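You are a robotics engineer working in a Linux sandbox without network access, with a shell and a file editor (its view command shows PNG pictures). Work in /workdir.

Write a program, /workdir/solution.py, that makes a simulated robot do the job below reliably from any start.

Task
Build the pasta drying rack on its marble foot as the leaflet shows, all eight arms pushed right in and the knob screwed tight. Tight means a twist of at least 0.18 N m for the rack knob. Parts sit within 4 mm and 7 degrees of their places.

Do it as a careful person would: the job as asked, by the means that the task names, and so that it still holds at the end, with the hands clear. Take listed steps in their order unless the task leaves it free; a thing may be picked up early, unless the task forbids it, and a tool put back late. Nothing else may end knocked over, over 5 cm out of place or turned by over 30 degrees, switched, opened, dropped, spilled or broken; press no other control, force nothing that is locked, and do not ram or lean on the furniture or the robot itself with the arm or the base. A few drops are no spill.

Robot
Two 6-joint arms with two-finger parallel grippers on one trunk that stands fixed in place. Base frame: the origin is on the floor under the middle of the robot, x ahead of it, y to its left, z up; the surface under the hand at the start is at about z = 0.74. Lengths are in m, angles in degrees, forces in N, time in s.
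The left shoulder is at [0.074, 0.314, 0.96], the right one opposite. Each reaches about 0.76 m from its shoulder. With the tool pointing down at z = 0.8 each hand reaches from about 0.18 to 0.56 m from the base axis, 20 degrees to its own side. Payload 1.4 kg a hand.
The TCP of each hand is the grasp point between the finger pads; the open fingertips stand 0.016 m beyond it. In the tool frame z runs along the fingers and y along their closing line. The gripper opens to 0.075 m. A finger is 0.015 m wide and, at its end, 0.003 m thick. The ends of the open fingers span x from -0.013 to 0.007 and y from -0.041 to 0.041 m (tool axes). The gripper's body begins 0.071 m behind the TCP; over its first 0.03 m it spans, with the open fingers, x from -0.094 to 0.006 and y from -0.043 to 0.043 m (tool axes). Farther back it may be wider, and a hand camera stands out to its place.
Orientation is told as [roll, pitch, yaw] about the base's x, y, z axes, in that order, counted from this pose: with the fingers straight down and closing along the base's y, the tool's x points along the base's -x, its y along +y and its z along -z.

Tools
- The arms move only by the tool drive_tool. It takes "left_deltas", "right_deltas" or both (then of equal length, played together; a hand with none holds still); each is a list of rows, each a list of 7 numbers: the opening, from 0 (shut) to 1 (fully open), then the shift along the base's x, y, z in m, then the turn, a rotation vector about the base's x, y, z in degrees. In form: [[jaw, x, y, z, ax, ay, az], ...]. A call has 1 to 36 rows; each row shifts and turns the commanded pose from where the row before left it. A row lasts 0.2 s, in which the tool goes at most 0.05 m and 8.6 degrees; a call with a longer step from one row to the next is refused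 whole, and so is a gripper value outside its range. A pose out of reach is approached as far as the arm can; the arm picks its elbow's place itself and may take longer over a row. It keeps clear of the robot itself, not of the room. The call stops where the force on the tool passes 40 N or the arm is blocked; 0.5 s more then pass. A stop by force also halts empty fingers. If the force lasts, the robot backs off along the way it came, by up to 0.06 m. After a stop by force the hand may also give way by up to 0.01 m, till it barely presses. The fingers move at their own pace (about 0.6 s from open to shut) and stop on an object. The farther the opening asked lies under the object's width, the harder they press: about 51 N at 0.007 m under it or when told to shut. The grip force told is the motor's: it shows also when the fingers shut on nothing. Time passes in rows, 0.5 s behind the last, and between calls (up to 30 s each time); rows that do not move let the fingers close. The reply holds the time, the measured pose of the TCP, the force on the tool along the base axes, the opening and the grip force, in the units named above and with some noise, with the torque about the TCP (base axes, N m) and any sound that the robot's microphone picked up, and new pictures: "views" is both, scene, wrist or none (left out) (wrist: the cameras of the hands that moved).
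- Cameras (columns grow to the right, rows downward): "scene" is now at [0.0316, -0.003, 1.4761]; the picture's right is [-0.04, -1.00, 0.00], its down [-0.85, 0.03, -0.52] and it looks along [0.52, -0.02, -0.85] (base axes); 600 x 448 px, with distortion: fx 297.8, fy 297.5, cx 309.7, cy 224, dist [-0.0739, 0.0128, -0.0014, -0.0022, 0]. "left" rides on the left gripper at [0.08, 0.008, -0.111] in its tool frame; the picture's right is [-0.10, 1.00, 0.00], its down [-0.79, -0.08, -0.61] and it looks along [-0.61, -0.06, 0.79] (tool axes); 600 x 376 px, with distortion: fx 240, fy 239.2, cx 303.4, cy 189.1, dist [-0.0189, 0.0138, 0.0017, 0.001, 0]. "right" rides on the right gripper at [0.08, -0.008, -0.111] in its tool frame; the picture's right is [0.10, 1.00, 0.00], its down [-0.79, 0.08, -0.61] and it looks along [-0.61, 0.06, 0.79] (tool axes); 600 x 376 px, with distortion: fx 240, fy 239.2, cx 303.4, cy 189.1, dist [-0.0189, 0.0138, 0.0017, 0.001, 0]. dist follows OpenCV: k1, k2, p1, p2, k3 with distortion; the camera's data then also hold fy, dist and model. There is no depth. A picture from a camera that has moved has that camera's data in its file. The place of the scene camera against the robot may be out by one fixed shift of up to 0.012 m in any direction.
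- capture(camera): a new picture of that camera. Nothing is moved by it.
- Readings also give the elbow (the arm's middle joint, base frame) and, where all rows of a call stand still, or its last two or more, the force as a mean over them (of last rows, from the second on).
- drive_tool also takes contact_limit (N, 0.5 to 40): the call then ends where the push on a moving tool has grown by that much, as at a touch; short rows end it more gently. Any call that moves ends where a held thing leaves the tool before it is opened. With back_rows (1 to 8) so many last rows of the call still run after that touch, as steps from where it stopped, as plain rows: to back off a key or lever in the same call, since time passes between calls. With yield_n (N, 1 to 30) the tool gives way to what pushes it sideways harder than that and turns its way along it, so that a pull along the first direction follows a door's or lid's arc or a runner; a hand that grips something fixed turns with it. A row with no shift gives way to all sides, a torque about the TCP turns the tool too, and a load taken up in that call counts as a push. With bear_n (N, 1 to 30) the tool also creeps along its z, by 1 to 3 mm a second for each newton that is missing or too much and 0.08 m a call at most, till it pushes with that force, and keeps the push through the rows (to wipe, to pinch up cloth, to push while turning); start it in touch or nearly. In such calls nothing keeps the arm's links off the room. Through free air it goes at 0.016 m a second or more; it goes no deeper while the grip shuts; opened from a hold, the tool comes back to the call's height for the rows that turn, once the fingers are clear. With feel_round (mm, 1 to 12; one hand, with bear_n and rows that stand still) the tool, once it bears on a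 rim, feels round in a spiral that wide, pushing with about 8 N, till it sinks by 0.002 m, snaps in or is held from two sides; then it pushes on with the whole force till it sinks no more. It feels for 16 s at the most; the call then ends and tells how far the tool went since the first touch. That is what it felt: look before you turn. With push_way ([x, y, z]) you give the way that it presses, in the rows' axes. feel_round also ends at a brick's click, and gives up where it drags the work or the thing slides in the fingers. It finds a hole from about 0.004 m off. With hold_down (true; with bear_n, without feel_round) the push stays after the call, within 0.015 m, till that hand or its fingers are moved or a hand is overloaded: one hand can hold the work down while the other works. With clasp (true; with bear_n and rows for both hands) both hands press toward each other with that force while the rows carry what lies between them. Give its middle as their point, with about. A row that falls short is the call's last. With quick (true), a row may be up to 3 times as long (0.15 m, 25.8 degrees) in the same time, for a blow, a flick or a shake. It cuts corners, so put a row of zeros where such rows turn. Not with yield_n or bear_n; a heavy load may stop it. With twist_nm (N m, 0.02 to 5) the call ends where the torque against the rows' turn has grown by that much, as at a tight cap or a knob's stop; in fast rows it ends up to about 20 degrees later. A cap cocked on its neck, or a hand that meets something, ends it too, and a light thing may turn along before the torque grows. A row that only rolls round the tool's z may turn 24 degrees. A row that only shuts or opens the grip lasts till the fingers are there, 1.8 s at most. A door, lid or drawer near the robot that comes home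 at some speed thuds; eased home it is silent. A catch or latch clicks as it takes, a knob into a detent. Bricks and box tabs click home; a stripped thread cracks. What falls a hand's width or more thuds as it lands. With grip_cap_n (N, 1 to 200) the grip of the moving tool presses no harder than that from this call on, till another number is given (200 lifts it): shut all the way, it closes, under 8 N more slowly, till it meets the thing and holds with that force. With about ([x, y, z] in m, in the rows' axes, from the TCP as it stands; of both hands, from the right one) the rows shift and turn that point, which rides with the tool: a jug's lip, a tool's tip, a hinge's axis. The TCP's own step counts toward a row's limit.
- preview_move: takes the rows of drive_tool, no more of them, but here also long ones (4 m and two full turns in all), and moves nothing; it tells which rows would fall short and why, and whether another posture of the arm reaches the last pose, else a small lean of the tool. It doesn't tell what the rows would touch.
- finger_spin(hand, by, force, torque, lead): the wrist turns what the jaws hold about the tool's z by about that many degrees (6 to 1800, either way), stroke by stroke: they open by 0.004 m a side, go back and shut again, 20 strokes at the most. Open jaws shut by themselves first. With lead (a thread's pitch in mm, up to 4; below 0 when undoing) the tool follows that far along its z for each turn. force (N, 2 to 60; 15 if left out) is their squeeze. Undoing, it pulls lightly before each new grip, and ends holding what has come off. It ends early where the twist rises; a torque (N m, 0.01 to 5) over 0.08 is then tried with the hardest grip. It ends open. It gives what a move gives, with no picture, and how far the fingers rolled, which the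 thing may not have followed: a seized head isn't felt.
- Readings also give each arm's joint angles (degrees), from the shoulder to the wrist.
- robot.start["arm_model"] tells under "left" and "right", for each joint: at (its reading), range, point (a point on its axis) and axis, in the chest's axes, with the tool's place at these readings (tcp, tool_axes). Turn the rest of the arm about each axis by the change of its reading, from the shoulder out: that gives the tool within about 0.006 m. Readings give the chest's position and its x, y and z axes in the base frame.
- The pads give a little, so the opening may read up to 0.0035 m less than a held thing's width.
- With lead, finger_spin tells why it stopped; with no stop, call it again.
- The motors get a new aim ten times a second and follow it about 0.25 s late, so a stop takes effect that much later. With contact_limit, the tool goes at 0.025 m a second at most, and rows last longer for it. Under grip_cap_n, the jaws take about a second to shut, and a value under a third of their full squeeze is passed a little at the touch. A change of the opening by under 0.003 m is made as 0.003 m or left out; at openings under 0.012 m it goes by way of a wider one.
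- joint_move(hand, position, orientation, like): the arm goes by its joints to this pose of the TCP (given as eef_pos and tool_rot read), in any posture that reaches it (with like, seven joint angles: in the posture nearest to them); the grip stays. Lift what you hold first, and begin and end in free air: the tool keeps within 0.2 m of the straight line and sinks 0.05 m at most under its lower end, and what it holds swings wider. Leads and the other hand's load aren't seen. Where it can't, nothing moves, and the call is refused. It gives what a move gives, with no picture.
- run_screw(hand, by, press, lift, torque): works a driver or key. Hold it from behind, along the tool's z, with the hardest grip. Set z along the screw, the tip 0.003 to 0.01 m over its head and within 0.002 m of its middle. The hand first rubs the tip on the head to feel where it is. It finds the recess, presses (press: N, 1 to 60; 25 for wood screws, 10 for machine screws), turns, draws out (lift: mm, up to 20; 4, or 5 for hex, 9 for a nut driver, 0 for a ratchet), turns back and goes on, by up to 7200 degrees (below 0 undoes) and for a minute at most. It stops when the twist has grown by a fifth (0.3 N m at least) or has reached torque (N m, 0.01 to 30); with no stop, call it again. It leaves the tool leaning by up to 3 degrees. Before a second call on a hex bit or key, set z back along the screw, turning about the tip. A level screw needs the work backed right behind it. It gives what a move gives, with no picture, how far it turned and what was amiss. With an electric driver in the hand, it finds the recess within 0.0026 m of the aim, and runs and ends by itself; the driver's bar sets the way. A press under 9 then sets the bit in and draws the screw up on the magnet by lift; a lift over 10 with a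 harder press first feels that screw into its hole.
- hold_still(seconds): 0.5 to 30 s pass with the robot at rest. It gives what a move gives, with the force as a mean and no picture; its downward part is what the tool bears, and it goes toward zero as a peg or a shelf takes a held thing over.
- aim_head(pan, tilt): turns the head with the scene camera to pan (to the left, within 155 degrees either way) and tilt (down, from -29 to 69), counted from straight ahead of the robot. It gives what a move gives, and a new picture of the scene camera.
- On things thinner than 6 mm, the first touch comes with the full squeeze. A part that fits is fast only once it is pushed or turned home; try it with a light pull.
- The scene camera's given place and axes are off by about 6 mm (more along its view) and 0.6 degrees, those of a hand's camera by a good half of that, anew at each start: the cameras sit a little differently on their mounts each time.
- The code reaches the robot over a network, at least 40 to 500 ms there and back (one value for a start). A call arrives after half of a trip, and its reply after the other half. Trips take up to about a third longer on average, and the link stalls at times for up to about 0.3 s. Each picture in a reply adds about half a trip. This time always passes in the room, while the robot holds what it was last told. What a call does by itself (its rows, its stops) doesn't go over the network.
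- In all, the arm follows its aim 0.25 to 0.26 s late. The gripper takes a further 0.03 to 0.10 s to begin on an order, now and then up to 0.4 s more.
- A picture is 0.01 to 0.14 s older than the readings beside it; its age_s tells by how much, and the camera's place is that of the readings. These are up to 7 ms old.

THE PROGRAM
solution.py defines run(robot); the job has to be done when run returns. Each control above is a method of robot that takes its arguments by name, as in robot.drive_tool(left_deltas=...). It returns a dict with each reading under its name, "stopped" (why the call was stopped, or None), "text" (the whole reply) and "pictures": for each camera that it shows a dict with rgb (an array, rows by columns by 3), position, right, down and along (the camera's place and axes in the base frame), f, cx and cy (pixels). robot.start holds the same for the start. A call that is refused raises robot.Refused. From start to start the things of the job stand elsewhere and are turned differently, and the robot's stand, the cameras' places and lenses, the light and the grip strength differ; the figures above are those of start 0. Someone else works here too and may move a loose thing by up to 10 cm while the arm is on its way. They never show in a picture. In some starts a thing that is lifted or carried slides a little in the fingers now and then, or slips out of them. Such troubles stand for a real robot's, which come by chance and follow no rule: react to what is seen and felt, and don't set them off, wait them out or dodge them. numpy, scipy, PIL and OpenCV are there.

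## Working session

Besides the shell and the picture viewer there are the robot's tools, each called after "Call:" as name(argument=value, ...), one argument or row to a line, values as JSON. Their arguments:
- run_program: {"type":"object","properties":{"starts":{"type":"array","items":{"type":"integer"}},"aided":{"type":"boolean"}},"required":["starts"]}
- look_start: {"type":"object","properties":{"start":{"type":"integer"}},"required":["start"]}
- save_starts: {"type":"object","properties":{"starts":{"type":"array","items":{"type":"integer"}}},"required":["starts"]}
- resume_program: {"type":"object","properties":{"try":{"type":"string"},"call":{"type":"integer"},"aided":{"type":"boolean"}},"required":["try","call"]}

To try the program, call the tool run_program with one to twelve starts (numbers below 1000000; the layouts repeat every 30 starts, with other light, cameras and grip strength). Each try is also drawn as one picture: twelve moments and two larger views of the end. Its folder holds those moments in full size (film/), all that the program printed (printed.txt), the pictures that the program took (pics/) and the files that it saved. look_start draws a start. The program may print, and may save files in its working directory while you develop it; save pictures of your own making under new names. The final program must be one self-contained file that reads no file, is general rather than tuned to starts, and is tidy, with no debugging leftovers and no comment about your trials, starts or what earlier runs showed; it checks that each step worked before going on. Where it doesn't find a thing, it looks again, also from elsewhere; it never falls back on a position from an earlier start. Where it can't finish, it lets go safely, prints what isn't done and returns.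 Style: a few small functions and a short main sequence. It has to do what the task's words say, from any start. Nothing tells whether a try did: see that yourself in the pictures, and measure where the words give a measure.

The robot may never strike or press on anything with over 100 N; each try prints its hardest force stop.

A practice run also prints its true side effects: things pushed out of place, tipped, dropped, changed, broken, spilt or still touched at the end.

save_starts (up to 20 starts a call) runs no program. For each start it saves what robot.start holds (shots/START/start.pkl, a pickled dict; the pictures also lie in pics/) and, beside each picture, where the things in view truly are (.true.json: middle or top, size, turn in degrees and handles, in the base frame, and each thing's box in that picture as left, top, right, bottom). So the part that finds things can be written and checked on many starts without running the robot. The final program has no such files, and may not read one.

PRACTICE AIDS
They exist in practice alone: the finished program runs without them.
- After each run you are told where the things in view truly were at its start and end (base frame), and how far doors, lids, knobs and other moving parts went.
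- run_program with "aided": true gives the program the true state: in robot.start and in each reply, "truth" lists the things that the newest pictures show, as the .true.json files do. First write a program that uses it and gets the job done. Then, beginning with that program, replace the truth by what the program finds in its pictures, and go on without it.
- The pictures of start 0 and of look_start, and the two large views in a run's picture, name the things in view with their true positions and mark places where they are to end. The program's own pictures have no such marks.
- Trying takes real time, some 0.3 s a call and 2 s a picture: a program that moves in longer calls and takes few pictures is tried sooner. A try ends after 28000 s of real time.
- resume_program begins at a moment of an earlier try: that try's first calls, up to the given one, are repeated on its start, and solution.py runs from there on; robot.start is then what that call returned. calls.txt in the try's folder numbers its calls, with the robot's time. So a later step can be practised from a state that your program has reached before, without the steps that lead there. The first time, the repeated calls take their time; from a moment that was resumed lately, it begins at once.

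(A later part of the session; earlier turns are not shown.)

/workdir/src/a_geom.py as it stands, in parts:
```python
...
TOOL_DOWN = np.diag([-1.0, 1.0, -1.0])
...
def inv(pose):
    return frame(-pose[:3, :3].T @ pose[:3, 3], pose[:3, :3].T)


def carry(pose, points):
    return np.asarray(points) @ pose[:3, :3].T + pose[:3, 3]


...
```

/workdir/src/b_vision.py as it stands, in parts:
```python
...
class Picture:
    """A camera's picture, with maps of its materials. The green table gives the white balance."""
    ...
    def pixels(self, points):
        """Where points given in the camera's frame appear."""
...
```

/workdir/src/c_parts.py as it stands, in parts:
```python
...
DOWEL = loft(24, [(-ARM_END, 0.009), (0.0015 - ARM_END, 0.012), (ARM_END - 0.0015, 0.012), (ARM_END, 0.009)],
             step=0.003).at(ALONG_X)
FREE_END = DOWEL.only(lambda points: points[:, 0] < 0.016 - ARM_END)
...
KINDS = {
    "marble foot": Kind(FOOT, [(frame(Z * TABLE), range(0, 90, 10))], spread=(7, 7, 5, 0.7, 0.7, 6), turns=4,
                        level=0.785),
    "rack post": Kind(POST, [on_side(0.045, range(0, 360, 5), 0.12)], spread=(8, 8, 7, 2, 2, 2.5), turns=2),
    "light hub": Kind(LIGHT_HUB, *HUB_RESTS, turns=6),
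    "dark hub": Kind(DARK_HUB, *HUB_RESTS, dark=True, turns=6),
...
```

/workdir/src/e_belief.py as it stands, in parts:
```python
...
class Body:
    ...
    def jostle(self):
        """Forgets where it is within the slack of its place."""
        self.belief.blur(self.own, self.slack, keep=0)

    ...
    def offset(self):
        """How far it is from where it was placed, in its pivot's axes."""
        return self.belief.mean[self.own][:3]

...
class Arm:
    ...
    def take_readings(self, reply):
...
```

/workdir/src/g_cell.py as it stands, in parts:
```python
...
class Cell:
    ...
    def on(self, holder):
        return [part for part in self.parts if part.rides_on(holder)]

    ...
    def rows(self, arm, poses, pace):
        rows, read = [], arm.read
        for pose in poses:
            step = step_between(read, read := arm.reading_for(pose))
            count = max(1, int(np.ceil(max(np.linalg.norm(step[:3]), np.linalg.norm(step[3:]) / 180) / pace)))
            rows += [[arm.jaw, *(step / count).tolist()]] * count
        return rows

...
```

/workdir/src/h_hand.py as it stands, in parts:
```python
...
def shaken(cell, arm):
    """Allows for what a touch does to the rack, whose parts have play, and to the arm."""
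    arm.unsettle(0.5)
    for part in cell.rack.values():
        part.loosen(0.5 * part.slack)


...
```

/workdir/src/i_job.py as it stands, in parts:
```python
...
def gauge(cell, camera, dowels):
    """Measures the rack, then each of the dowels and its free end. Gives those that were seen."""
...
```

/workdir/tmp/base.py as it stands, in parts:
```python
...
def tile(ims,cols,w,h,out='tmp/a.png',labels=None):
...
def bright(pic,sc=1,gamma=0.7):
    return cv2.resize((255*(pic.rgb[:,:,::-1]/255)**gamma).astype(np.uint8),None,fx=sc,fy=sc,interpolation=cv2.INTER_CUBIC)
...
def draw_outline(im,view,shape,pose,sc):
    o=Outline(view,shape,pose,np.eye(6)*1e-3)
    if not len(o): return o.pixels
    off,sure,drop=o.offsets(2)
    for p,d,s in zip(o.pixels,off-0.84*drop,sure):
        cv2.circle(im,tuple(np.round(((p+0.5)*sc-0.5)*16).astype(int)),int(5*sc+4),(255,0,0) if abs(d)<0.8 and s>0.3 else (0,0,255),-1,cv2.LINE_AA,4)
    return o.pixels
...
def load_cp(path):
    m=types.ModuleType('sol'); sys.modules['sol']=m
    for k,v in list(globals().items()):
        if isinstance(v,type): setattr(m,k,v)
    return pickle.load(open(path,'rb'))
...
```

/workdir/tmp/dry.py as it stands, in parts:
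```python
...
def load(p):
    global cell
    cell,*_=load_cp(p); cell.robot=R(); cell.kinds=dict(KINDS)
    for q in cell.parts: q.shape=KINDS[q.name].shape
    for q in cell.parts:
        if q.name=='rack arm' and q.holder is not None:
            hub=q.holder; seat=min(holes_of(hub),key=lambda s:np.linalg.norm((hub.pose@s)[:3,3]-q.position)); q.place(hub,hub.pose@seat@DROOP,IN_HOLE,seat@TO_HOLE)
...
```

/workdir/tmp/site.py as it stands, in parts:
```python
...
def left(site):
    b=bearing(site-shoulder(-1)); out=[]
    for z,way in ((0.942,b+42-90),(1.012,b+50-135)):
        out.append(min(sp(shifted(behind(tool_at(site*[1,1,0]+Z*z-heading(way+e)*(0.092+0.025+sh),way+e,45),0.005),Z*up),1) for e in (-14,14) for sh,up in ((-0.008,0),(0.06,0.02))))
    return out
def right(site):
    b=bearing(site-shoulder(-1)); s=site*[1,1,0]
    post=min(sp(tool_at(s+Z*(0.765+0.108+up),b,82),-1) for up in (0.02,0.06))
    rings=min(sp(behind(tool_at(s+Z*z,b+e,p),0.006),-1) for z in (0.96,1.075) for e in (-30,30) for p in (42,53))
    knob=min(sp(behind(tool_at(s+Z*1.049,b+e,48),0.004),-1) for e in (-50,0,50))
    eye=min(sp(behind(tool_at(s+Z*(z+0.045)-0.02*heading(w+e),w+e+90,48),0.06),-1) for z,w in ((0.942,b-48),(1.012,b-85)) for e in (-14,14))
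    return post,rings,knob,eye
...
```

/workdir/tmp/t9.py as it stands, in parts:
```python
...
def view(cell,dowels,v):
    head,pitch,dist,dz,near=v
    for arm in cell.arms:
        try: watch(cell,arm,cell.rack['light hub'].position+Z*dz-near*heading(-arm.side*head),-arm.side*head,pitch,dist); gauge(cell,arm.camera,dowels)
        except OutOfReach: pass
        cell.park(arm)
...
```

Call:
run_program(
  starts=[1036,1042,1044,1043,1038,1039,1050,1052,1055,1057,1059,1061],
  aided=true,
)

```text
start 1036: the program ran to its end; ended at 1607 s after 825 calls; force stops 0; side effects: none; picture: runs/042_start1036/film.png
truly, at the start (base frame, m): marble foot middle [0.503, -0.001, 0.766], turned 104.0 degrees; rack post middle [0.508, -0.325, 0.772], turned -89.0 degrees; light hub middle [0.608, -0.221, 0.755], turned 52.0 degrees; rack arm middle [0.36, 0.231, 0.764], turned -91.0 degrees; rack arm middle [0.396, 0.23, 0.764], turned -91.0 degrees; rack arm middle [0.436, 0.229, 0.764], turned -91.0 degrees; rack arm middle [0.474, 0.228, 0.764], turned -91.0 degrees; dark hub middle [0.546, -0.469, 0.763], turned -89.0 degrees; rack arm middle [0.512, 0.227, 0.764], turned -91.0 degrees; rack arm middle [0.55, 0.227, 0.764], turned -91.0 degrees; rack arm middle [0.588, 0.226, 0.764], turned -91.0 degrees; rack arm middle [0.626, 0.225, 0.764], turned -91.0 degrees; wooden spacer middle [0.471, -0.398, 0.768], turned 105.0 degrees; wooden washer middle [0.471, -0.46, 0.76], turned 91.0 degrees; rack knob middle [0.389, -0.391, 0.763], turned 96.0 degrees; hub board middle [0.51, -0.4, 0.753], turned -89.0 degrees
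truly, at the end (base frame, m): marble foot middle [0.457, -0.075, 0.766], turned -16.0 degrees; rack post middle [0.457, -0.075, 0.906], turned 162.0 degrees; light hub middle [0.457, -0.075, 0.942], turned -107.0 degrees; rack arm middle [0.546, -0.101, 0.939], turned 164.0 degrees; rack arm middle [0.431, -0.164, 0.939], turned 74.0 degrees; rack arm middle [0.367, -0.05, 0.939], turned -16.0 degrees; rack arm middle [0.483, 0.014, 0.939], turned -106.0 degrees; dark hub middle [0.457, -0.075, 1.012], turned -107.0 degrees; rack arm middle [0.538, -0.03, 1.009], turned -151.0 degrees; rack arm middle [0.501, -0.156, 1.009], turned 119.0 degrees; rack arm middle [0.373, -0.125, 1.007], turned 32.0 degrees; rack arm middle [0.412, 0.006, 1.009], turned -61.0 degrees; wooden spacer middle [0.457, -0.075, 0.977], turned -3.0 degrees; wooden washer middle [0.457, -0.075, 1.031], turned 133.0 degrees; rack knob middle [0.457, -0.075, 1.05], turned 125.0 degrees; hub board middle [0.51, -0.4, 0.753], turned -89.0 degrees
done

start 1042: the program ran to its end; ended at 1419 s after 802 calls; force stops 0; side effects: none; picture: runs/042_start1042/film.png
truly, at the start (base frame, m): marble foot middle [0.494, -0.05, 0.766], turned 89.0 degrees; rack post middle [0.445, -0.393, 0.772], turned -94.0 degrees; light hub middle [0.634, -0.273, 0.755], turned 21.0 degrees; rack arm middle [0.331, 0.232, 0.764], turned -105.0 degrees; rack arm middle [0.366, 0.223, 0.764], turned -105.0 degrees; rack arm middle [0.405, 0.212, 0.764], turned -105.0 degrees; rack arm middle [0.441, 0.202, 0.764], turned -105.0 degrees; dark hub middle [0.404, -0.456, 0.763], turned 179.0 degrees; rack arm middle [0.478, 0.192, 0.764], turned -105.0 degrees; rack arm middle [0.514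, 0.182, 0.764], turned -105.0 degrees; rack arm middle [0.551, 0.172, 0.764], turned -105.0 degrees; rack arm middle [0.588, 0.161, 0.764], turned -105.0 degrees; wooden spacer middle [0.462, -0.305, 0.76], turned 28.0 degrees; wooden washer middle [0.396, -0.524, 0.76], turned 86.0 degrees; rack knob middle [0.329, -0.518, 0.763], turned 86.0 degrees; hub board middle [0.44, -0.468, 0.753], turned -94.0 degrees
truly, at the end (base frame, m): marble foot middle [0.453, -0.127, 0.766], turned -25.0 degrees; rack post middle [0.453, -0.127, 0.906], turned 154.0 degrees; light hub middle [0.453, -0.127, 0.942], turned -116.0 degrees; rack arm middle [0.535, -0.17, 0.939], turned -27.0 degrees; rack arm middle [0.41, -0.214, 0.937], turned -116.0 degrees; rack arm middle [0.369, -0.087, 0.939], turned 154.0 degrees; rack arm middle [0.493, -0.044, 0.939], turned 64.0 degrees; dark hub middle [0.453, -0.127, 1.012], turned 64.0 degrees; rack arm middle [0.54, -0.094, 1.009], turned 21.0 degrees; rack arm middle [0.487, -0.214, 1.009], turned -68.0 degrees; rack arm middle [0.366, -0.157, 1.009], turned -161.0 degrees; rack arm middle [0.421, -0.039, 1.008], turned 110.0 degrees; wooden spacer middle [0.453, -0.127, 0.977], turned -85.0 degrees; wooden washer middle [0.453, -0.127, 1.031], turned 149.0 degrees; rack knob middle [0.453, -0.127, 1.05], turned -146.0 degrees; hub board middle [0.44, -0.468, 0.753], turned -94.0 degrees
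done

start 1044: the program ran to its end; ended at 1549 s after 928 calls; force stops 0; side effects: none; picture: runs/042_start1044/film.png
truly, at the start (base frame, m): marble foot middle [0.545, -0.059, 0.766], turned -51.0 degrees; rack post middle [0.515, -0.375, 0.772], turned -95.0 degrees; light hub middle [0.65, -0.521, 0.763], turned 151.0 degrees; rack arm middle [0.383, 0.22, 0.764], turned -93.0 degrees; rack arm middle [0.418, 0.218, 0.764], turned -93.0 degrees; rack arm middle [0.458, 0.216, 0.764], turned -93.0 degrees; rack arm middle [0.496, 0.213, 0.764], turned -93.0 degrees; dark hub middle [0.539, -0.523, 0.763], turned -95.0 degrees; rack arm middle [0.534, 0.211, 0.764], turned -93.0 degrees; rack arm middle [0.572, 0.209, 0.764], turned -93.0 degrees; rack arm middle [0.61, 0.207, 0.764], turned -93.0 degrees; rack arm middle [0.648, 0.205, 0.764], turned -93.0 degrees; wooden spacer middle [0.562, -0.288, 0.76], turned -143.0 degrees; wooden washer middle [0.465, -0.507, 0.76], turned 85.0 degrees; rack knob middle [0.37, -0.493, 0.763], turned -17.0 degrees; arm board middle [0.514, 0.212, 0.751], turned -93.0 degrees
truly, at the end (base frame, m): marble foot middle [0.454, -0.106, 0.766], turned 73.0 degrees; rack post middle [0.455, -0.105, 0.906], turned 72.0 degrees; light hub middle [0.454, -0.106, 0.942], turned -19.0 degrees; rack arm middle [0.425, -0.194, 0.939], turned 72.0 degrees; rack arm middle [0.366, -0.076, 0.939], turned -18.0 degrees; rack arm middle [0.483, -0.017, 0.939], turned -108.0 degrees; rack arm middle [0.542, -0.135, 0.939], turned 161.0 degrees; dark hub middle [0.455, -0.105, 1.012], turned 166.0 degrees; rack arm middle [0.503, -0.185, 1.009], turned 122.0 degrees; rack arm middle [0.374,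 -0.151, 1.009], turned 29.0 degrees; rack arm middle [0.405, -0.028, 1.009], turned -57.0 degrees; rack arm middle [0.532, -0.056, 1.009], turned -147.0 degrees; wooden spacer middle [0.455, -0.106, 0.977], turned 54.0 degrees; wooden washer middle [0.455, -0.105, 1.031], turned -20.0 degrees; rack knob middle [0.455, -0.105, 1.05], turned -12.0 degrees; hub board middle [0.509, -0.45, 0.753], turned -95.0 degrees
done

start 1043: the program ran to its end; ended at 1575 s after 841 calls; force stops 0; side effects: none; picture: runs/042_start1043/film.png
truly, at the start (base frame, m): marble foot middle [0.52, 0.066, 0.766], turned -92.0 degrees; rack post middle [0.492, -0.262, 0.772], turned -92.0 degrees; light hub middle [0.734, -0.188, 0.755], turned 7.0 degrees; rack arm middle [0.4, 0.397, 0.764], turned -111.0 degrees; rack arm middle [0.434, 0.384, 0.764], turned -111.0 degrees; rack arm middle [0.471, 0.37, 0.764], turned -111.0 degrees; rack arm middle [0.507, 0.356, 0.764], turned -111.0 degrees; dark hub middle [0.523, -0.408, 0.763], turned -92.0 degrees; rack arm middle [0.542, 0.343, 0.764], turned -111.0 degrees; rack arm middle [0.578, 0.33, 0.764], turned -111.0 degrees; rack arm middle [0.613, 0.316, 0.764], turned -111.0 degrees; rack arm middle [0.649, 0.303, 0.764], turned -111.0 degrees; wooden spacer middle [0.498, -0.188, 0.76], turned 44.0 degrees; wooden washer middle [0.448, -0.396, 0.76], turned 88.0 degrees; rack knob middle [0.367, -0.417, 0.763], turned 159.0 degrees; arm board middle [0.523, 0.35, 0.751], turned -111.0 degrees
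truly, at the end (base frame, m): marble foot middle [0.449, -0.033, 0.766], turned 165.0 degrees; rack post middle [0.449, -0.033, 0.906], turned 164.0 degrees; light hub middle [0.449, -0.034, 0.942], turned -107.0 degrees; rack arm middle [0.538, -0.062, 0.939], turned -18.0 degrees; rack arm middle [0.425, -0.123, 0.939], turned -105.0 degrees; rack arm middle [0.36, -0.008, 0.939], turned 165.0 degrees; rack arm middle [0.476, 0.055, 0.939], turned 73.0 degrees; dark hub middle [0.449, -0.033, 1.012], turned -106.0 degrees; rack arm middle [0.528, 0.015, 1.009], turned 32.0 degrees; rack arm middle [0.496, -0.113, 1.009], turned -59.0 degrees; rack arm middle [0.37, -0.081, 1.009], turned -148.0 degrees; rack arm middle [0.406, 0.052, 1.008], turned 116.0 degrees; wooden spacer middle [0.449, -0.034, 0.977], turned -95.0 degrees; wooden washer middle [0.449, -0.033, 1.031], turned 161.0 degrees; rack knob middle [0.449, -0.033, 1.05], turned -50.0 degrees
done

start 1038: the program ran to its end; ended at 1680 s after 850 calls; force stops 0; side effects: none; picture: runs/042_start1038/film.png
truly, at the start (base frame, m): marble foot middle [0.496, -0.022, 0.766], turned 18.0 degrees; rack post middle [0.487, -0.285, 0.772], turned -91.0 degrees; light hub middle [0.753, -0.282, 0.755], turned -92.0 degrees; rack arm middle [0.388, 0.309, 0.764], turned -101.0 degrees; rack arm middle [0.423, 0.302, 0.764], turned -101.0 degrees; rack arm middle [0.463, 0.295, 0.764], turned -101.0 degrees; rack arm middle [0.5, 0.288, 0.764], turned -101.0 degrees; dark hub middle [0.52, -0.431, 0.763], turned -91.0 degrees; rack arm middle [0.537, 0.281, 0.764], turned -101.0 degrees; rack arm middle [0.575, 0.274, 0.764], turned -101.0 degrees; rack arm middle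 [0.612, 0.267, 0.764], turned -101.0 degrees; rack arm middle [0.649, 0.26, 0.764], turned -101.0 degrees; wooden spacer middle [0.488, -0.348, 0.768], turned 101.0 degrees; wooden washer middle [0.445, -0.42, 0.76], turned 89.0 degrees; rack knob middle [0.333, -0.388, 0.763], turned -163.0 degrees; hub board middle [0.486, -0.36, 0.753], turned -91.0 degrees
truly, at the end (base frame, m): marble foot middle [0.457, -0.032, 0.766], turned -12.0 degrees; rack post middle [0.457, -0.032, 0.906], turned -102.0 degrees; light hub middle [0.458, -0.032, 0.942], turned -103.0 degrees; rack arm middle [0.482, 0.058, 0.939], turned 74.0 degrees; rack arm middle [0.548, -0.053, 0.939], turned -13.0 degrees; rack arm middle [0.438, -0.123, 0.939], turned -102.0 degrees; rack arm middle [0.368, -0.01, 0.939], turned 166.0 degrees; dark hub middle [0.457, -0.032, 1.012], turned -98.0 degrees; rack arm middle [0.401, 0.041, 1.009], turned 128.0 degrees; rack arm middle [0.53, 0.025, 1.009], turned 38.0 degrees; rack arm middle [0.516, -0.104, 1.009], turned -50.0 degrees; rack arm middle [0.382, -0.086, 1.009], turned -145.0 degrees; wooden spacer middle [0.458, -0.032, 0.977], turned 122.0 degrees; wooden washer middle [0.457, -0.033, 1.031], turned -40.0 degrees; rack knob middle [0.457, -0.032, 1.05], turned -64.0 degrees; hub board middle [0.486, -0.36, 0.753], turned -91.0 degrees
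done

start 1039: the program ran to its end; ended at 1569 s after 892 calls; force stops 0; side effects: none; picture: runs/042_start1039/film.png
truly, at the start (base frame, m): marble foot middle [0.487, 0.049, 0.766], turned -126.0 degrees; rack post middle [0.5, -0.205, 0.772], turned -90.0 degrees; light hub middle [0.776, -0.368, 0.755], turned 127.0 degrees; rack arm middle [0.362, 0.34, 0.764], turned -93.0 degrees; rack arm middle [0.398, 0.338, 0.764], turned -93.0 degrees; rack arm middle [0.438, 0.336, 0.764], turned -93.0 degrees; rack arm middle [0.476, 0.334, 0.764], turned -93.0 degrees; dark hub middle [0.535, -0.35, 0.763], turned -90.0 degrees; rack arm middle [0.514, 0.332, 0.764], turned -93.0 degrees; rack arm middle [0.552, 0.33, 0.764], turned -93.0 degrees; rack arm middle [0.59, 0.328, 0.764], turned -93.0 degrees; rack arm middle [0.628, 0.326, 0.764], turned -93.0 degrees; wooden spacer middle [0.569, -0.14, 0.76], turned 147.0 degrees; wooden washer middle [0.46, -0.34, 0.76], turned 90.0 degrees; rack knob middle [0.329, -0.298, 0.76], turned -60.0 degrees; hub board middle [0.5, -0.28, 0.753], turned -90.0 degrees
truly, at the end (base frame, m): marble foot middle [0.453, -0.037, 0.766], turned 78.0 degrees; rack post middle [0.453, -0.037, 0.906], turned 168.0 degrees; light hub middle [0.453, -0.037, 0.942], turned 79.0 degrees; rack arm middle [0.545, -0.054, 0.939], turned -11.0 degrees; rack arm middle [0.436, -0.128, 0.939], turned -101.0 degrees; rack arm middle [0.362, -0.02, 0.939], turned 170.0 degrees; rack arm middle [0.472, 0.054, 0.939], turned 78.0 degrees; dark hub middle [0.453, -0.037, 1.012], turned -100.0 degrees; rack arm middle [0.528, 0.017, 1.009], turned 36.0 degrees; rack arm middle [0.504, -0.115, 1.009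], turned -57.0 degrees; rack arm middle [0.379, -0.092, 1.009], turned -143.0 degrees; rack arm middle [0.402, 0.04, 1.009], turned 123.0 degrees; wooden spacer middle [0.453, -0.037, 0.977], turned 47.0 degrees; wooden washer middle [0.454, -0.037, 1.031], turned 170.0 degrees; rack knob middle [0.453, -0.037, 1.05], turned -60.0 degrees; arm board middle [0.495, 0.333, 0.751], turned -93.0 degrees
done

start 1050: the program ran to its end; ended at 1515 s after 861 calls; force stops 0; side effects: none; picture: runs/042_start1050/film.png
truly, at the start (base frame, m): marble foot middle [0.539, 0.004, 0.766], turned -108.0 degrees; rack post middle [0.45, -0.305, 0.772], turned -90.0 degrees; light hub middle [0.587, -0.23, 0.755], turned 34.0 degrees; rack arm middle [0.317, 0.315, 0.764], turned -95.0 degrees; rack arm middle [0.353, 0.312, 0.764], turned -95.0 degrees; rack arm middle [0.393, 0.308, 0.764], turned -95.0 degrees; rack arm middle [0.431, 0.305, 0.764], turned -95.0 degrees; dark hub middle [0.485, -0.45, 0.763], turned -90.0 degrees; rack arm middle [0.469, 0.301, 0.764], turned -95.0 degrees; rack arm middle [0.506, 0.298, 0.764], turned -95.0 degrees; rack arm middle [0.544, 0.294, 0.764], turned -95.0 degrees; rack arm middle [0.582, 0.291, 0.764], turned -95.0 degrees; wooden spacer middle [0.292, -0.376, 0.768], turned -49.0 degrees; wooden washer middle [0.41, -0.44, 0.76], turned 90.0 degrees; rack knob middle [0.313, -0.475, 0.763], turned -90.0 degrees; hub board middle [0.45, -0.38, 0.753], turned -90.0 degrees
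truly, at the end (base frame, m): marble foot middle [0.457, -0.038, 0.766], turned 76.0 degrees; rack post middle [0.457, -0.038, 0.906], turned 165.0 degrees; light hub middle [0.457, -0.038, 0.942], turned -105.0 degrees; rack arm middle [0.547, -0.062, 0.939], turned -15.0 degrees; rack arm middle [0.436, -0.128, 0.939], turned -103.0 degrees; rack arm middle [0.367, -0.016, 0.939], turned 166.0 degrees; rack arm middle [0.48, 0.052, 0.939], turned 76.0 degrees; dark hub middle [0.457, -0.038, 1.012], turned -105.0 degrees; rack arm middle [0.536, 0.011, 1.009], turned 33.0 degrees; rack arm middle [0.505, -0.117, 1.009], turned -59.0 degrees; rack arm middle [0.375, -0.089, 1.007], turned -148.0 degrees; rack arm middle [0.413, 0.043, 1.009], turned 118.0 degrees; wooden spacer middle [0.458, -0.038, 0.977], turned -34.0 degrees; wooden washer middle [0.457, -0.038, 1.031], turned 133.0 degrees; rack knob middle [0.457, -0.038, 1.05], turned 42.0 degrees; hub board middle [0.45, -0.381, 0.753], turned -90.0 degrees
done

start 1052: the program ran to its end; ended at 1569 s after 875 calls; force stops 0; side effects: none; picture: runs/042_start1052/film.png
truly, at the start (base frame, m): marble foot middle [0.502, 0.001, 0.766], turned 131.0 degrees; rack post middle [0.522, -0.326, 0.772], turned -89.0 degrees; light hub middle [0.692, -0.224, 0.755], turned -3.0 degrees; rack arm middle [0.387, 0.264, 0.764], turned -99.0 degrees; rack arm middle [0.422, 0.258, 0.764], turned -99.0 degrees; rack arm middle [0.462, 0.252, 0.764], turned -99.0 degrees; rack arm middle [0.499, 0.247, 0.764], turned -99.0 degrees; dark hub middle [0.561, -0.47, 0.763], turned -89.0 degrees; rack arm middle [0.537, 0.241, 0.764], turned -99.0 degrees; rack arm middle [0.575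, 0.235, 0.764], turned -99.0 degrees; rack arm middle [0.612, 0.229, 0.764], turned -99.0 degrees; rack arm middle [0.65, 0.223, 0.764], turned -99.0 degrees; wooden spacer middle [0.407, -0.239, 0.76], turned -13.0 degrees; wooden washer middle [0.486, -0.462, 0.76], turned 91.0 degrees; rack knob middle [0.386, -0.382, 0.763], turned -14.0 degrees; arm board middle [0.517, 0.244, 0.751], turned -99.0 degrees
truly, at the end (base frame, m): marble foot middle [0.456, -0.07, 0.766], turned 167.0 degrees; rack post middle [0.456, -0.07, 0.906], turned -14.0 degrees; light hub middle [0.456, -0.069, 0.942], turned 76.0 degrees; rack arm middle [0.366, -0.046, 0.939], turned 166.0 degrees; rack arm middle [0.479, 0.021, 0.939], turned 76.0 degrees; rack arm middle [0.547, -0.091, 0.938], turned -13.0 degrees; rack arm middle [0.432, -0.159, 0.939], turned -105.0 degrees; dark hub middle [0.456, -0.07, 1.012], turned 81.0 degrees; rack arm middle [0.38, -0.123, 1.009], turned -145.0 degrees; rack arm middle [0.401, 0.004, 1.009], turned 127.0 degrees; rack arm middle [0.529, -0.014, 1.009], turned 38.0 degrees; rack arm middle [0.509, -0.146, 1.009], turned 125.0 degrees; wooden spacer middle [0.456, -0.07, 0.977], turned 94.0 degrees; wooden washer middle [0.455, -0.07, 1.031], turned -40.0 degrees; rack knob middle [0.456, -0.07, 1.05], turned 172.0 degrees; hub board middle [0.525, -0.401, 0.753], turned -89.0 degrees
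done

start 1055: the program ran to its end; ended at 1851 s after 1010 calls; force stops 0; side effects: none; picture: runs/042_start1055/film.png
truly, at the start (base frame, m): marble foot middle [0.49, -0.111, 0.766], turned -88.0 degrees; rack post middle [0.423, -0.319, 0.772], turned -91.0 degrees; light hub middle [0.602, -0.453, 0.76], turned 100.0 degrees; rack arm middle [0.273, 0.167, 0.764], turned -79.0 degrees; rack arm middle [0.308, 0.174, 0.764], turned -79.0 degrees; rack arm middle [0.347, 0.182, 0.764], turned -79.0 degrees; rack arm middle [0.385, 0.189, 0.764], turned -79.0 degrees; dark hub middle [0.457, -0.464, 0.763], turned -91.0 degrees; rack arm middle [0.422, 0.197, 0.764], turned -79.0 degrees; rack arm middle [0.459, 0.204, 0.764], turned -79.0 degrees; rack arm middle [0.496, 0.212, 0.764], turned -79.0 degrees; rack arm middle [0.534, 0.219, 0.764], turned -79.0 degrees; wooden spacer middle [0.248, -0.441, 0.764], turned 39.0 degrees; wooden washer middle [0.382, -0.453, 0.76], turned 89.0 degrees; rack knob middle [0.308, -0.378, 0.763], turned 15.0 degrees; hub board middle [0.423, -0.394, 0.753], turned -91.0 degrees
truly, at the end (base frame, m): marble foot middle [0.451, -0.096, 0.766], turned 157.0 degrees; rack post middle [0.451, -0.095, 0.906], turned 155.0 degrees; light hub middle [0.451, -0.096, 0.942], turned -24.0 degrees; rack arm middle [0.536, -0.134, 0.939], turned 156.0 degrees; rack arm middle [0.414, -0.181, 0.939], turned 67.0 degrees; rack arm middle [0.366, -0.059, 0.939], turned -24.0 degrees; rack arm middle [0.489, -0.011, 0.939], turned -114.0 degrees; dark hub middle [0.451, -0.095, 1.012], turned 160.0 degrees; rack arm middle [0.534, -0.055, 1.009], turned -154.0 degrees; rack arm middle [0.493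, -0.178, 1.009], turned 117.0 degrees; rack arm middle [0.369, -0.138, 1.009], turned 28.0 degrees; rack arm middle [0.412, -0.012, 1.009], turned -65.0 degrees; wooden spacer middle [0.452, -0.095, 0.977], turned 74.0 degrees; wooden washer middle [0.451, -0.095, 1.031], turned 158.0 degrees; rack knob middle [0.451, -0.095, 1.05], turned 119.0 degrees; hub board middle [0.423, -0.394, 0.753], turned -91.0 degrees
done

start 1057: the program ran to its end; ended at 1487 s after 814 calls; force stops 0; side effects: none; picture: runs/042_start1057/film.png
truly, at the start (base frame, m): marble foot middle [0.55, -0.111, 0.766], turned -83.0 degrees; rack post middle [0.45, -0.405, 0.772], turned -90.0 degrees; light hub middle [0.674, -0.331, 0.755], turned -120.0 degrees; rack arm middle [0.322, 0.201, 0.764], turned -100.0 degrees; rack arm middle [0.358, 0.195, 0.764], turned -100.0 degrees; rack arm middle [0.397, 0.188, 0.764], turned -100.0 degrees; rack arm middle [0.435, 0.182, 0.764], turned -100.0 degrees; dark hub middle [0.499, -0.501, 0.763], turned -22.0 degrees; rack arm middle [0.472, 0.175, 0.764], turned -100.0 degrees; rack arm middle [0.51, 0.169, 0.764], turned -100.0 degrees; rack arm middle [0.547, 0.162, 0.764], turned -100.0 degrees; rack arm middle [0.585, 0.156, 0.764], turned -100.0 degrees; wooden spacer middle [0.342, -0.337, 0.76], turned -148.0 degrees; wooden washer middle [0.41, -0.54, 0.76], turned 90.0 degrees; rack knob middle [0.343, -0.568, 0.763], turned 138.0 degrees; hub board middle [0.45, -0.48, 0.753], turned -90.0 degrees
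truly, at the end (base frame, m): marble foot middle [0.452, -0.127, 0.766], turned 156.0 degrees; rack post middle [0.452, -0.127, 0.906], turned 155.0 degrees; light hub middle [0.452, -0.127, 0.942], turned 155.0 degrees; rack arm middle [0.536, -0.166, 0.939], turned 155.0 degrees; rack arm middle [0.413, -0.216, 0.937], turned 67.0 degrees; rack arm middle [0.368, -0.089, 0.939], turned -25.0 degrees; rack arm middle [0.492, -0.044, 0.939], turned -115.0 degrees; dark hub middle [0.452, -0.127, 1.012], turned -23.0 degrees; rack arm middle [0.538, -0.091, 1.009], turned -157.0 degrees; rack arm middle [0.489, -0.212, 1.009], turned 114.0 degrees; rack arm middle [0.367, -0.164, 1.009], turned 24.0 degrees; rack arm middle [0.415, -0.042, 1.009], turned -66.0 degrees; wooden spacer middle [0.453, -0.127, 0.977], turned 102.0 degrees; wooden washer middle [0.453, -0.127, 1.031], turned -176.0 degrees; rack knob middle [0.452, -0.127, 1.05], turned -108.0 degrees; hub board middle [0.45, -0.48, 0.753], turned -90.0 degrees
done

start 1059: the program ran to its end; ended at 1506 s after 852 calls; force stops 0; side effects: none; picture: runs/042_start1059/film.png
truly, at the start (base frame, m): marble foot middle [0.525, -0.034, 0.766], turned 117.0 degrees; rack post middle [0.477, -0.27, 0.772], turned -91.0 degrees; light hub middle [0.754, -0.356, 0.755], turned -80.0 degrees; rack arm middle [0.375, 0.183, 0.764], turned -77.0 degrees; rack arm middle [0.409, 0.191, 0.764], turned -77.0 degrees; rack arm middle [0.449, 0.2, 0.764], turned -77.0 degrees; rack arm middle [0.486, 0.209, 0.764], turned -77.0 degrees; dark hub middle [0.511, -0.416, 0.763], turned -91.0 degrees; rack arm middle [0.523, 0.218, 0.764], turned -77.0 degrees; rack arm middle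 [0.56, 0.226, 0.764], turned -77.0 degrees; rack arm middle [0.597, 0.235, 0.764], turned -77.0 degrees; rack arm middle [0.634, 0.244, 0.764], turned -77.0 degrees; wooden spacer middle [0.422, -0.328, 0.768], turned 129.0 degrees; wooden washer middle [0.436, -0.405, 0.76], turned 89.0 degrees; rack knob middle [0.333, -0.408, 0.763], turned 144.0 degrees; hub board middle [0.477, -0.345, 0.753], turned -91.0 degrees
truly, at the end (base frame, m): marble foot middle [0.448, -0.052, 0.766], turned -15.0 degrees; rack post middle [0.448, -0.052, 0.906], turned 165.0 degrees; light hub middle [0.448, -0.052, 0.942], turned 165.0 degrees; rack arm middle [0.537, -0.077, 0.939], turned 165.0 degrees; rack arm middle [0.426, -0.142, 0.939], turned 76.0 degrees; rack arm middle [0.359, -0.028, 0.939], turned -16.0 degrees; rack arm middle [0.471, 0.037, 0.939], turned -105.0 degrees; dark hub middle [0.448, -0.052, 1.012], turned 167.0 degrees; rack arm middle [0.527, -0.003, 1.009], turned -148.0 degrees; rack arm middle [0.499, -0.13, 1.009], turned 124.0 degrees; rack arm middle [0.371, -0.103, 1.009], turned 34.0 degrees; rack arm middle [0.398, 0.026, 1.009], turned -57.0 degrees; wooden spacer middle [0.448, -0.051, 0.977], turned 87.0 degrees; wooden washer middle [0.448, -0.053, 1.031], turned 164.0 degrees; rack knob middle [0.448, -0.052, 1.05], turned -94.0 degrees; hub board middle [0.477, -0.345, 0.753], turned -91.0 degrees
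done

start 1061: the program ran to its end; ended at 2332 s after 1063 calls; force stops 0; side effects: none; picture: runs/042_start1061/film.png
truly, at the start (base frame, m): marble foot middle [0.561, -0.04, 0.766], turned -52.0 degrees; rack post middle [0.5, -0.255, 0.772], turned -90.0 degrees; light hub middle [0.753, -0.361, 0.755], turned -35.0 degrees; rack arm middle [0.368, 0.26, 0.764], turned -81.0 degrees; rack arm middle [0.403, 0.265, 0.764], turned -81.0 degrees; rack arm middle [0.443, 0.271, 0.764], turned -81.0 degrees; rack arm middle [0.481, 0.277, 0.764], turned -81.0 degrees; dark hub middle [0.535, -0.4, 0.763], turned -90.0 degrees; rack arm middle [0.518, 0.283, 0.764], turned -81.0 degrees; rack arm middle [0.556, 0.289, 0.764], turned -81.0 degrees; rack arm middle [0.593, 0.294, 0.764], turned -81.0 degrees; rack arm middle [0.631, 0.3, 0.764], turned -81.0 degrees; wooden spacer middle [0.479, -0.202, 0.764], turned -69.0 degrees; wooden washer middle [0.46, -0.39, 0.76], turned 90.0 degrees; rack knob middle [0.326, -0.341, 0.759], turned 5.0 degrees; hub board middle [0.5, -0.33, 0.753], turned -90.0 degrees
truly, at the end (base frame, m): marble foot middle [0.46, -0.035, 0.766], turned 164.0 degrees; rack post middle [0.46, -0.035, 0.906], turned 162.0 degrees; light hub middle [0.46, -0.035, 0.942], turned -105.0 degrees; rack arm middle [0.55, -0.06, 0.939], turned 165.0 degrees; rack arm middle [0.439, -0.126, 0.939], turned 77.0 degrees; rack arm middle [0.37, -0.013, 0.939], turned -14.0 degrees; rack arm middle [0.485, 0.054, 0.939], turned -106.0 degrees; dark hub middle [0.46, -0.035, 1.012], turned -103.0 degrees; rack arm middle [0.537, 0.016, 1.009], turned -146.0 degrees; rack arm middle [0.511, -0.112, 1.009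], turned 124.0 degrees; rack arm middle [0.383, -0.087, 1.009], turned 34.0 degrees; rack arm middle [0.41, 0.043, 1.009], turned -58.0 degrees; wooden spacer middle [0.46, -0.036, 0.977], turned -53.0 degrees; wooden washer middle [0.459, -0.035, 1.031], turned 76.0 degrees; rack knob middle [0.46, -0.035, 1.05], turned 112.0 degrees
done
```

```bash
cd /workdir; cat > tmp/t10.py <<'E'
import glob,re,sys
for f in sorted(glob.glob('runs/%s_*/log.txt'%sys.argv[1])):
    last='';rows=[];step='';hub='l';checks=[]
    def true(k,b):
        ds=re.findall(r'([ld])(-?\d+):([\d.]+)',last)
        c=[(abs((int(x)-b+180)%360-180),r) for a,x,r in ds if a==k]
        return '%.1f'%(float(min(c)[1])-92.3) if c and min(c)[0]<25 else '?'
    for l in open(f):
        if '=== step' in l: step=(l.split()+['']*3)[4]; hub='d' if step=='7' else 'l'
        if 'DEPTH' in l: last=l
        if 'PUSH skipped' in l: rows.append('SKIP')
        if 'AGAIN' in l:
            rows.append('hid' if 'hidden' in l else 'AGAIN')
            if 'hub' in l: hub=l.split()[-2][0]
        if 'TROUBLE' in l: rows.append('T:'+l.split('(')[1][:50])
        if '] in (' in l:
            v=re.findall(r'\((-?[\d.]+)',l); rows.append('%s%s/%s~%s'%(hub,true(hub,125 if hub=='d' else 167),v[0],v[1]))
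        if '] check ' in l:
            w=l.split(); v=re.findall(r'\((-?[\d.]+)',l)
            if not rows[-1].startswith('  ') and not checks: rows.append('\n   S')
            checks.append(1); rows.append('%s%s:%s/%s~%s[%s]'%(w[3],w[4],true(w[3],int(w[4])),v[0],v[1],w[-1]))
        if 'TRUE' in l: checks=[]
    print(f[14:18],' '.join(rows))
E
python3 tmp/t10.py 042
```

```text
1036 SKIP l3.4/4.9~0.7 AGAIN l-0.4/0.4~0.8 l0.3/1.8~0.6 l-0.2/1.5~0.7 l-0.2/1.7~0.6 d-0.3/0.2~0.5 d-0.3/0.4~0.6 SKIP d4.9/4.8~0.6 hid d-0.1/0.0~0.7 
   S l-16:0.5/0.9~0.4[10] l-107:0.5/0.7~0.3[10] l73:0.5/1.0~0.3[8] d118:0.4/0.6~0.3[10] d-149:5.6/0.5~0.4[10] d-62:-0.1/1.0~0.3[8] d29:0.4/1.0~0.4[9] l164:1.2/1.2~0.2[10]
1038 l-0.2/2.5~0.6 l0.2/2.3~0.6 l-0.3/2.0~0.7 SKIP l4.3/4.5~0.7 AGAIN l0.1/0.4~0.8 SKIP d4.5/5.4~0.6 hid d0.2/0.9~0.6 d-0.1/0.9~0.5 d0.4/0.8~0.6 
   S l166:-0.3/-0.9~0.3[10] l-105:-0.3/1.1~0.3[10] l-17:1.4/0.8~0.4[9] d34:5.2/4.0~0.6[8] d-56:0.4/1.2~0.3[8] l74:1.4/1.1~0.3[8] d120:0.2/0.9~0.3[10] d-145:1.2/0.5~0.3[10] AGAIN d-0.4/0.6~0.8 
   S l-102:0.9/1.0~0.3[10] l-13:0.2/0.7~0.4[10] l74:0.9/1.6~0.3[7] d128:-0.2/0.5~0.3[10] d38:0.4/1.3~0.4[8] l166:0.4/-1.5~0.3[10] d-145:0.2/0.5~0.3[10] d-50:0.8/0.8~0.3[9]
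1039 l-0.6/0.7~0.6 l0.9/1.0~0.6 SKIP l2.9/3.5~0.6 AGAIN l0.9/0.4~0.8 l-0.6/0.2~0.7 d-0.4/-0.7~0.6 d0.5/1.0~0.6 d-0.4/1.0~0.6 SKIP d4.2/4.4~0.5 hid 
   S l168:0.7/1.3~0.2[10] l77:0.2/1.4~0.3[8] d122:4.9/5.5~0.3[10] d35:0.4/1.4~0.4[8] d-59:0.7/1.4~0.3[9] d-144:0.4/1.1~0.3[10] l-12:0.7/0.6~0.4[10] l-102:-0.1/1.1~0.3[10] AGAIN d0.1/1.4~0.6 
   S l170:0.3/1.4~0.2[9] l78:0.7/1.3~0.3[8] d123:0.1/0.8~0.3[10] d36:0.2/1.2~0.4[8] d-58:0.9/1.5~0.3[9] d-143:-0.1/1.1~0.3[10] l-11:1.3/0.7~0.4[10] l-101:0.3/1.3~0.3[10]
1042 l0.0/0.3~0.7 SKIP l4.8/4.3~0.7 hid l-1.0/-0.6~0.7 l-0.1/-0.0~0.6 d0.4/0.7~0.6 d0.3/0.5~0.6 d-0.1/0.8~0.6 SKIP d0.9/2.0~0.6 T:'the rack knob is not where it was') ['set_knob',  
   S l155:0.8/0.6~0.3[10] l-27:0.3/1.4~0.4[9] d111:1.4/1.5~0.3[10] d21:0.8/1.6~0.4[9] l-116:4.9/0.1~0.4[10] d-69:1.2/1.2~0.3[7] l64:-0.1/0.9~0.3[9] d-161:-0.2/0.1~0.3[10]
1043 T:'the rack arm caught on the way in') ['fit_arms',  SKIP l3.8/6.4~0.7 AGAIN l-0.1/0.6~0.8 l0.3/2.0~0.8 l-0.1/1.0~0.7 l0.2/1.2~0.7 d-0.2/1.4~0.5 d-0.2/0.8~0.6 d0.2/0.8~0.6 SKIP d3.4/4.5~0.5 hid 
   S d117:3.0/0.6~0.4[10] l-17:1.0/1.1~0.4[9] l74:0.8/1.6~0.3[8] l165:0.5/-0.7~0.3[10] d32:0.2/1.9~0.4[9] l-105:-0.1/1.1~0.3[10] d-59:0.5/1.3~0.3[8] d-148:0.2/1.1~0.3[10]
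1044 l0.2/0.5~0.7 l0.6/0.6~0.6 l0.1/0.0~0.9 SKIP l4.0/3.7~0.6 AGAIN l-0.1/0.2~0.8 d0.0/1.3~0.6 d-1.0/0.8~0.6 T:'the rack arm could not be lined up') ['fit_arms', SKIP d4.0/3.9~0.6 hid d0.5/0.4~0.7 
   S l-21:0.2/0.5~0.4[9] l-111:0.2/1.1~0.3[10] l159:0.8/0.3~0.3[10] l69:-0.1/0.8~0.3[8] d26:-0.1/0.9~0.4[9] d117:-0.1/0.4~0.3[10] d-66:1.0/-0.6~0.4[7] d-154:4.9/4.5~0.3[10] AGAIN d-0.2/0.7~0.8 
   S l-109:0.4/0.8~0.3[10] l162:0.7/-0.3~0.3[10] l71:1.4/1.1~0.3[8] l-19:0.4/0.4~0.4[9] d-59:1.0/1.2~0.3[9] d33:-1.0/0.8~0.4[8] d-151:0.9/0.5~0.3[10] d123:-0.4/-0.1~0.3[10]
1050 l-0.1/1.7~0.7 l0.1/1.4~0.6 l-0.1/1.2~0.6 SKIP l5.9/5.5~0.6 AGAIN l-0.3/0.1~0.8 d-0.4/1.0~0.5 d-0.3/0.8~0.6 SKIP d4.2/4.7~0.7 hid d-0.2/0.2~0.6 
   S l-15:0.9/1.2~0.4[10] l76:0.6/1.2~0.3[7] d119:-0.1/1.1~0.3[10] l-103:0.2/1.2~0.3[10] l167:0.4/-1.3~0.3[10] d33:0.7/1.2~0.4[8] d-58:0.2/1.2~0.3[8] d-148:4.4/1.0~0.4[10]
1052 l0.3/2.6~0.7 l0.3/1.7~0.6 SKIP l1.7/2.5~0.6 l0.1/1.0~0.6 d0.5/1.1~0.6 SKIP d2.6/2.9~0.6 d-0.1/0.9~0.6 d-0.4/0.9~0.5 
   S l-15:0.5/0.7~0.5[10] l166:0.9/-0.2~0.3[10] l74:-0.2/1.3~0.3[8] l-105:1.2/0.9~0.3[10] d30:0.9/1.6~0.4[9] d-59:2.8/3.6~0.3[9] d-147:0.4/0.6~0.3[10] d120:0.0/0.9~0.3[10] AGAIN d-0.2/1.0~0.8 
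   S l166:0.6/-0.2~0.3[10] l-13:1.4/1.8~0.4[10] l-104:0.9/0.7~0.3[10] l76:0.6/1.8~0.3[8] d-144:0.4/1.5~0.3[10] d127:-0.1/0.7~0.3[10] d38:-0.2/1.2~0.3[8] d-55:0.4/1.1~0.3[9]
1055 l-0.2/0.4~0.7 l-0.2/0.9~0.7 SKIP l3.4/5.5~0.7 hid l0.4/1.5~0.8 SKIP d5.5/5.6~0.7 AGAIN d3.2/3.8~0.6 d0.3/1.0~0.7 d-0.1/0.5~0.7 d-0.5/0.7~0.7 
   S l-21:-0.1/0.9~0.4[9] d116:-0.1/1.0~0.3[10] l-109:0.4/1.2~0.3[10] l160:4.6/2.2~0.3[10] l69:-0.5/1.2~0.3[8] d27:4.0/4.7~0.4[9] d-63:0.3/1.2~0.3[8] d-152:-0.1/0.6~0.3[10] AGAIN d-0.1/0.4~0.8 
   S l70:0.8/1.5~0.3[8] d-151:0.4/0.8~0.3[10] l-19:1.0/0.6~0.4[9] l-109:5.2/3.0~0.4[10] l160:0.4/-2.0~0.3[10] d120:-0.5/0.4~0.3[10] d31:0.9/1.4~0.3[9] d-59:0.5/0.9~0.3[8] AGAIN l-0.3/1.5~0.8 
   S l-24:0.9/1.0~0.4[9] d116:-0.5/0.8~0.3[10] l-112:0.5/1.3~0.3[10] l157:0.5/-0.6~0.3[10] l66:0.9/1.2~0.3[9] d27:-0.1/0.5~0.3[9] d-63:0.8/1.1~0.3[8] d-152:0.3/0.8~0.3[10]
1057 l-0.4/0.7~0.7 SKIP l3.9/4.4~0.7 hid l-0.1/-1.1~0.7 l-0.1/0.2~0.6 d-0.3/1.4~0.7 d0.6/1.0~0.6 SKIP d4.6/5.1~0.6 AGAIN d-0.3/0.6~0.7 d-0.6/0.9~0.6 
   S l-25:0.4/1.3~0.4[9] l-113:5.0/-1.5~0.4[10] l156:-0.1/0.6~0.3[10] d23:1.0/1.3~0.4[9] l65:-0.1/0.9~0.3[9] d-66:0.5/1.1~0.3[7] d-155:0.5/0.5~0.3[10] d113:0.5/0.0~0.4[9]
1059 l-0.1/0.9~0.7 l-0.1/0.9~0.7 SKIP l3.3/5.2~0.8 hid l-0.8/0.8~0.7 d-0.2/1.1~0.6 d-0.2/0.9~0.7 SKIP d3.3/4.3~0.6 AGAIN d0.5/0.8~0.7 d-0.7/1.0~0.7 
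   S l-17:0.8/0.8~0.4[9] l-105:0.2/0.9~0.3[10] l164:4.4/2.3~0.3[10] l74:0.2/1.3~0.3[8] d31:1.0/1.6~0.4[9] d-58:0.7/1.2~0.3[9] d-147:0.7/1.1~0.3[10] d122:0.7/1.2~0.3[10] AGAIN l-0.1/1.0~0.7 
   S l-15:0.2/1.0~0.4[9] l-104:0.4/0.9~0.3[10] l164:-0.1/-1.8~0.3[10] l75:-0.3/1.3~0.3[8] d32:0.7/1.8~0.4[9] d-56:0.9/1.3~0.3[9] d-146:0.1/1.0~0.3[10] d123:0.4/1.2~0.3[10]
1061 l-0.7/1.6~0.7 l-0.3/2.4~0.6 SKIP l5.6/6.1~0.7 AGAIN l0.5/1.6~0.7 l-0.1/2.0~0.6 T:'the wooden spacer is not where it was') ['slip_on d0.6/0.6~0.6 SKIP d4.5/1.8~0.7 d0.2/0.2~0.6 d0.2/0.2~0.7 
   S l-13:1.4/1.0~0.4[10] l-100:0.5/1.2~0.3[10] l170:5.7/1.2~0.3[10] l77:0.4/0.9~0.3[8] d33:0.7/1.4~0.4[8] d-56:4.9/4.8~0.3[9] d122:-0.3/1.1~0.3[10] d-146:0.4/0.6~0.3[10] AGAIN T:'the rack arm is not where it was') ['check_arms', 
   S l173:0.7/-1.6~0.3[10] l86:0.2/1.4~0.3[8] l-5:6.4/-3.2~0.6[7] l-97:0.7/1.2~0.3[10] d-138:1.4/1.1~0.3[10] d132:4.9/5.0~0.3[10] d-49:0.1/1.4~0.3[9] d43:-0.2/1.2~0.3[8] AGAIN d-0.6/0.9~0.7 
   S l169:0.7/-0.1~0.3[10] l82:1.0/1.4~0.3[8] l-8:6.2/5.5~0.6[8] l-101:0.7/1.1~0.3[10] d-141:0.5/0.8~0.3[10] d129:-0.2/0.6~0.3[10] d-53:0.2/0.9~0.3[9] d38:0.5/1.4~0.4[8] AGAIN l-0.1/0.8~0.8 
   S l-14:1.2/1.3~0.4[10] l-102:1.1/1.2~0.3[10] l167:0.4/-1.3~0.3[10] l75:0.2/1.1~0.3[8] d35:0.1/1.5~0.4[8] d-55:0.1/0.8~0.3[9] d123:0.4/1.0~0.3[10] d-145:0.7/0.6~0.3[10]
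```

```bash
cd /workdir && rm -rf runs/041_*/m; grep -h "gauged" runs/042_start1036/log.txt | tail -10 | cut -c1-100;  grep -h "gauged" runs/042_start1057/log.txt | tail -10 | cut -c1-100; cat > tmp/t11.py <<'E'
exec(open('tmp/base.py').read())
def L(*a): pass
def load_survey(d,k):
    cell,*_=load_cp(f'{d}/cp_s{k}.pkl'); rec=pickle.load(open(f'{d}/survey{k}.pkl','rb'))
    for q in cell.parts: q.shape=KINDS[q.name].shape
    dowels=[p for p in cell.on(cell.rack['marble foot']) if p.shape is DOWEL]
    T=[t for r in rec for t in r[3]]; true=[]
    hubs={t['name']:np.array(t['centre']) for t in T}
    for p in dowels:
        c=min((t for t in T if t['name']=='rack arm'),key=lambda t:np.linalg.norm(t['centre']-p.position))
        true.append(1000*np.linalg.norm((c['centre']-hubs[p.holder.name])[:2])-92.3)
    return cell,rec,dowels,np.array(true)
def go_to(cell,r):
    for arm,(read,gap) in zip(cell.arms,r[2]):
        arm.take_readings({arm.name+'_finger_gap':gap,arm.name+'_tool_rot':Rotation.from_matrix(read[:3,:3]@TOOL_DOWN).as_euler('xyz',degrees=True),arm.name+'_eef_pos':read[:3,3]})
    cam={'scene':cell.head,'left':cell.left.camera,'right':cell.right.camera}[r[0]]
    pic=Picture(r[1],cell.greys[r[0]]); cell.greys[r[0]]=pic.grey; cell.picture=lambda c:pic
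    return cam,pic
if __name__=='__main__':
    ims=[];lab=[]
    for s in sys.argv[1:]:
        cell,rec,dowels,true=load_survey('runs/042_start'+s,1); d=dowels[true.argmax()]
        shaken(cell,cell.right); [p.jostle() for p in dowels]
        for r in rec:
            cam,pic=go_to(cell,r); gauge(cell,cam,dowels)
            rel=inv(cam.pose)@d.pose; c=pic.pixels(carry(rel,-X*0.078)); sc=6; im=bright(pic,sc); draw_outline(im,cell.view(cam,pic,d),FREE_END,rel,sc)
            im=cv2.copyMakeBorder(im,900,900,900,900,0); x,y=np.clip((c*sc+900).astype(int),200,[im.shape[1]-200,im.shape[0]-200]); ims.append(im[y-150:y+150,x-150:x+150]); lab.append('%s %.1f/%.1f'%(r[0],-1000*d.offset[0],true.max()))
    tile(ims,10,190,190,labels=lab)
E
export OMP_NUM_THREADS=1 OPENBLAS_NUM_THREADS=1; python3 tmp/t11.py 1036 1057 1042 1043 1050 1061
```

```text
[802 1542s] gauged scene 8 0.5 0.9 1.0 0.1 0.8 0.9 1.0 1.1
[805 1555s] gauged left 8 0.5 0.5 0.5 0.7 0.4 0.8 1.4 1.8
[807 1559s] gauged left 7 0.0 0.6 0.9 0.7 0.3 0.7 1.2 1.3
[809 1562s] gauged left 7 0.0 0.8 0.9 0.6 0.4 0.8 1.1 1.2
[811 1566s] gauged left 8 -0.2 0.8 0.9 0.7 0.4 0.0 1.1 1.2
[815 1584s] gauged right 7 0.2 0.6 0.9 0.6 0.4 0.4 1.0 1.1
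[817 1589s] gauged right 8 0.6 0.7 0.9 0.6 0.4 0.9 1.0 1.1
[819 1594s] gauged right 7 0.8 0.7 1.0 0.6 0.4 1.0 1.0 1.2
[821 1598s] gauged right 7 0.8 0.7 1.0 0.6 0.5 0.9 0.9 1.2
[823 1605s] gauged scene 8 0.9 0.7 1.0 0.6 0.5 1.0 1.0 1.2
[791 1428s] gauged scene 8 0.8 -1.9 -1.6 1.2 1.0 1.3 1.3 0.6
[794 1440s] gauged left 7 0.4 -1.1 -2.6 1.6 0.9 1.6 1.1 0.1
[796 1444s] gauged left 7 -0.3 -1.3 -0.1 1.4 1.0 1.6 1.0 0.0
[798 1448s] gauged left 7 -0.7 -1.4 0.3 1.1 1.0 1.6 0.9 0.1
[800 1451s] gauged left 6 -0.6 -1.5 0.4 1.0 1.0 1.5 0.8 0.1
[804 1468s] gauged right 7 0.1 -1.4 0.5 1.1 0.9 1.1 0.7 0.0
[806 1473s] gauged right 8 1.0 -1.4 0.6 1.3 0.9 1.4 0.7 0.0
[808 1477s] gauged right 8 1.1 -1.5 0.5 1.2 0.9 1.1 0.6 -0.0
[810 1480s] gauged right 7 1.2 -1.4 0.6 1.2 0.9 1.1 0.5 -0.0
[812 1486s] gauged scene 8 1.3 -1.5 0.6 1.3 0.9 1.1 0.5 0.0bash: 13272 Killed                     python3 tmp/t11.py 1036 1057 1042 1043 1050 1061
```

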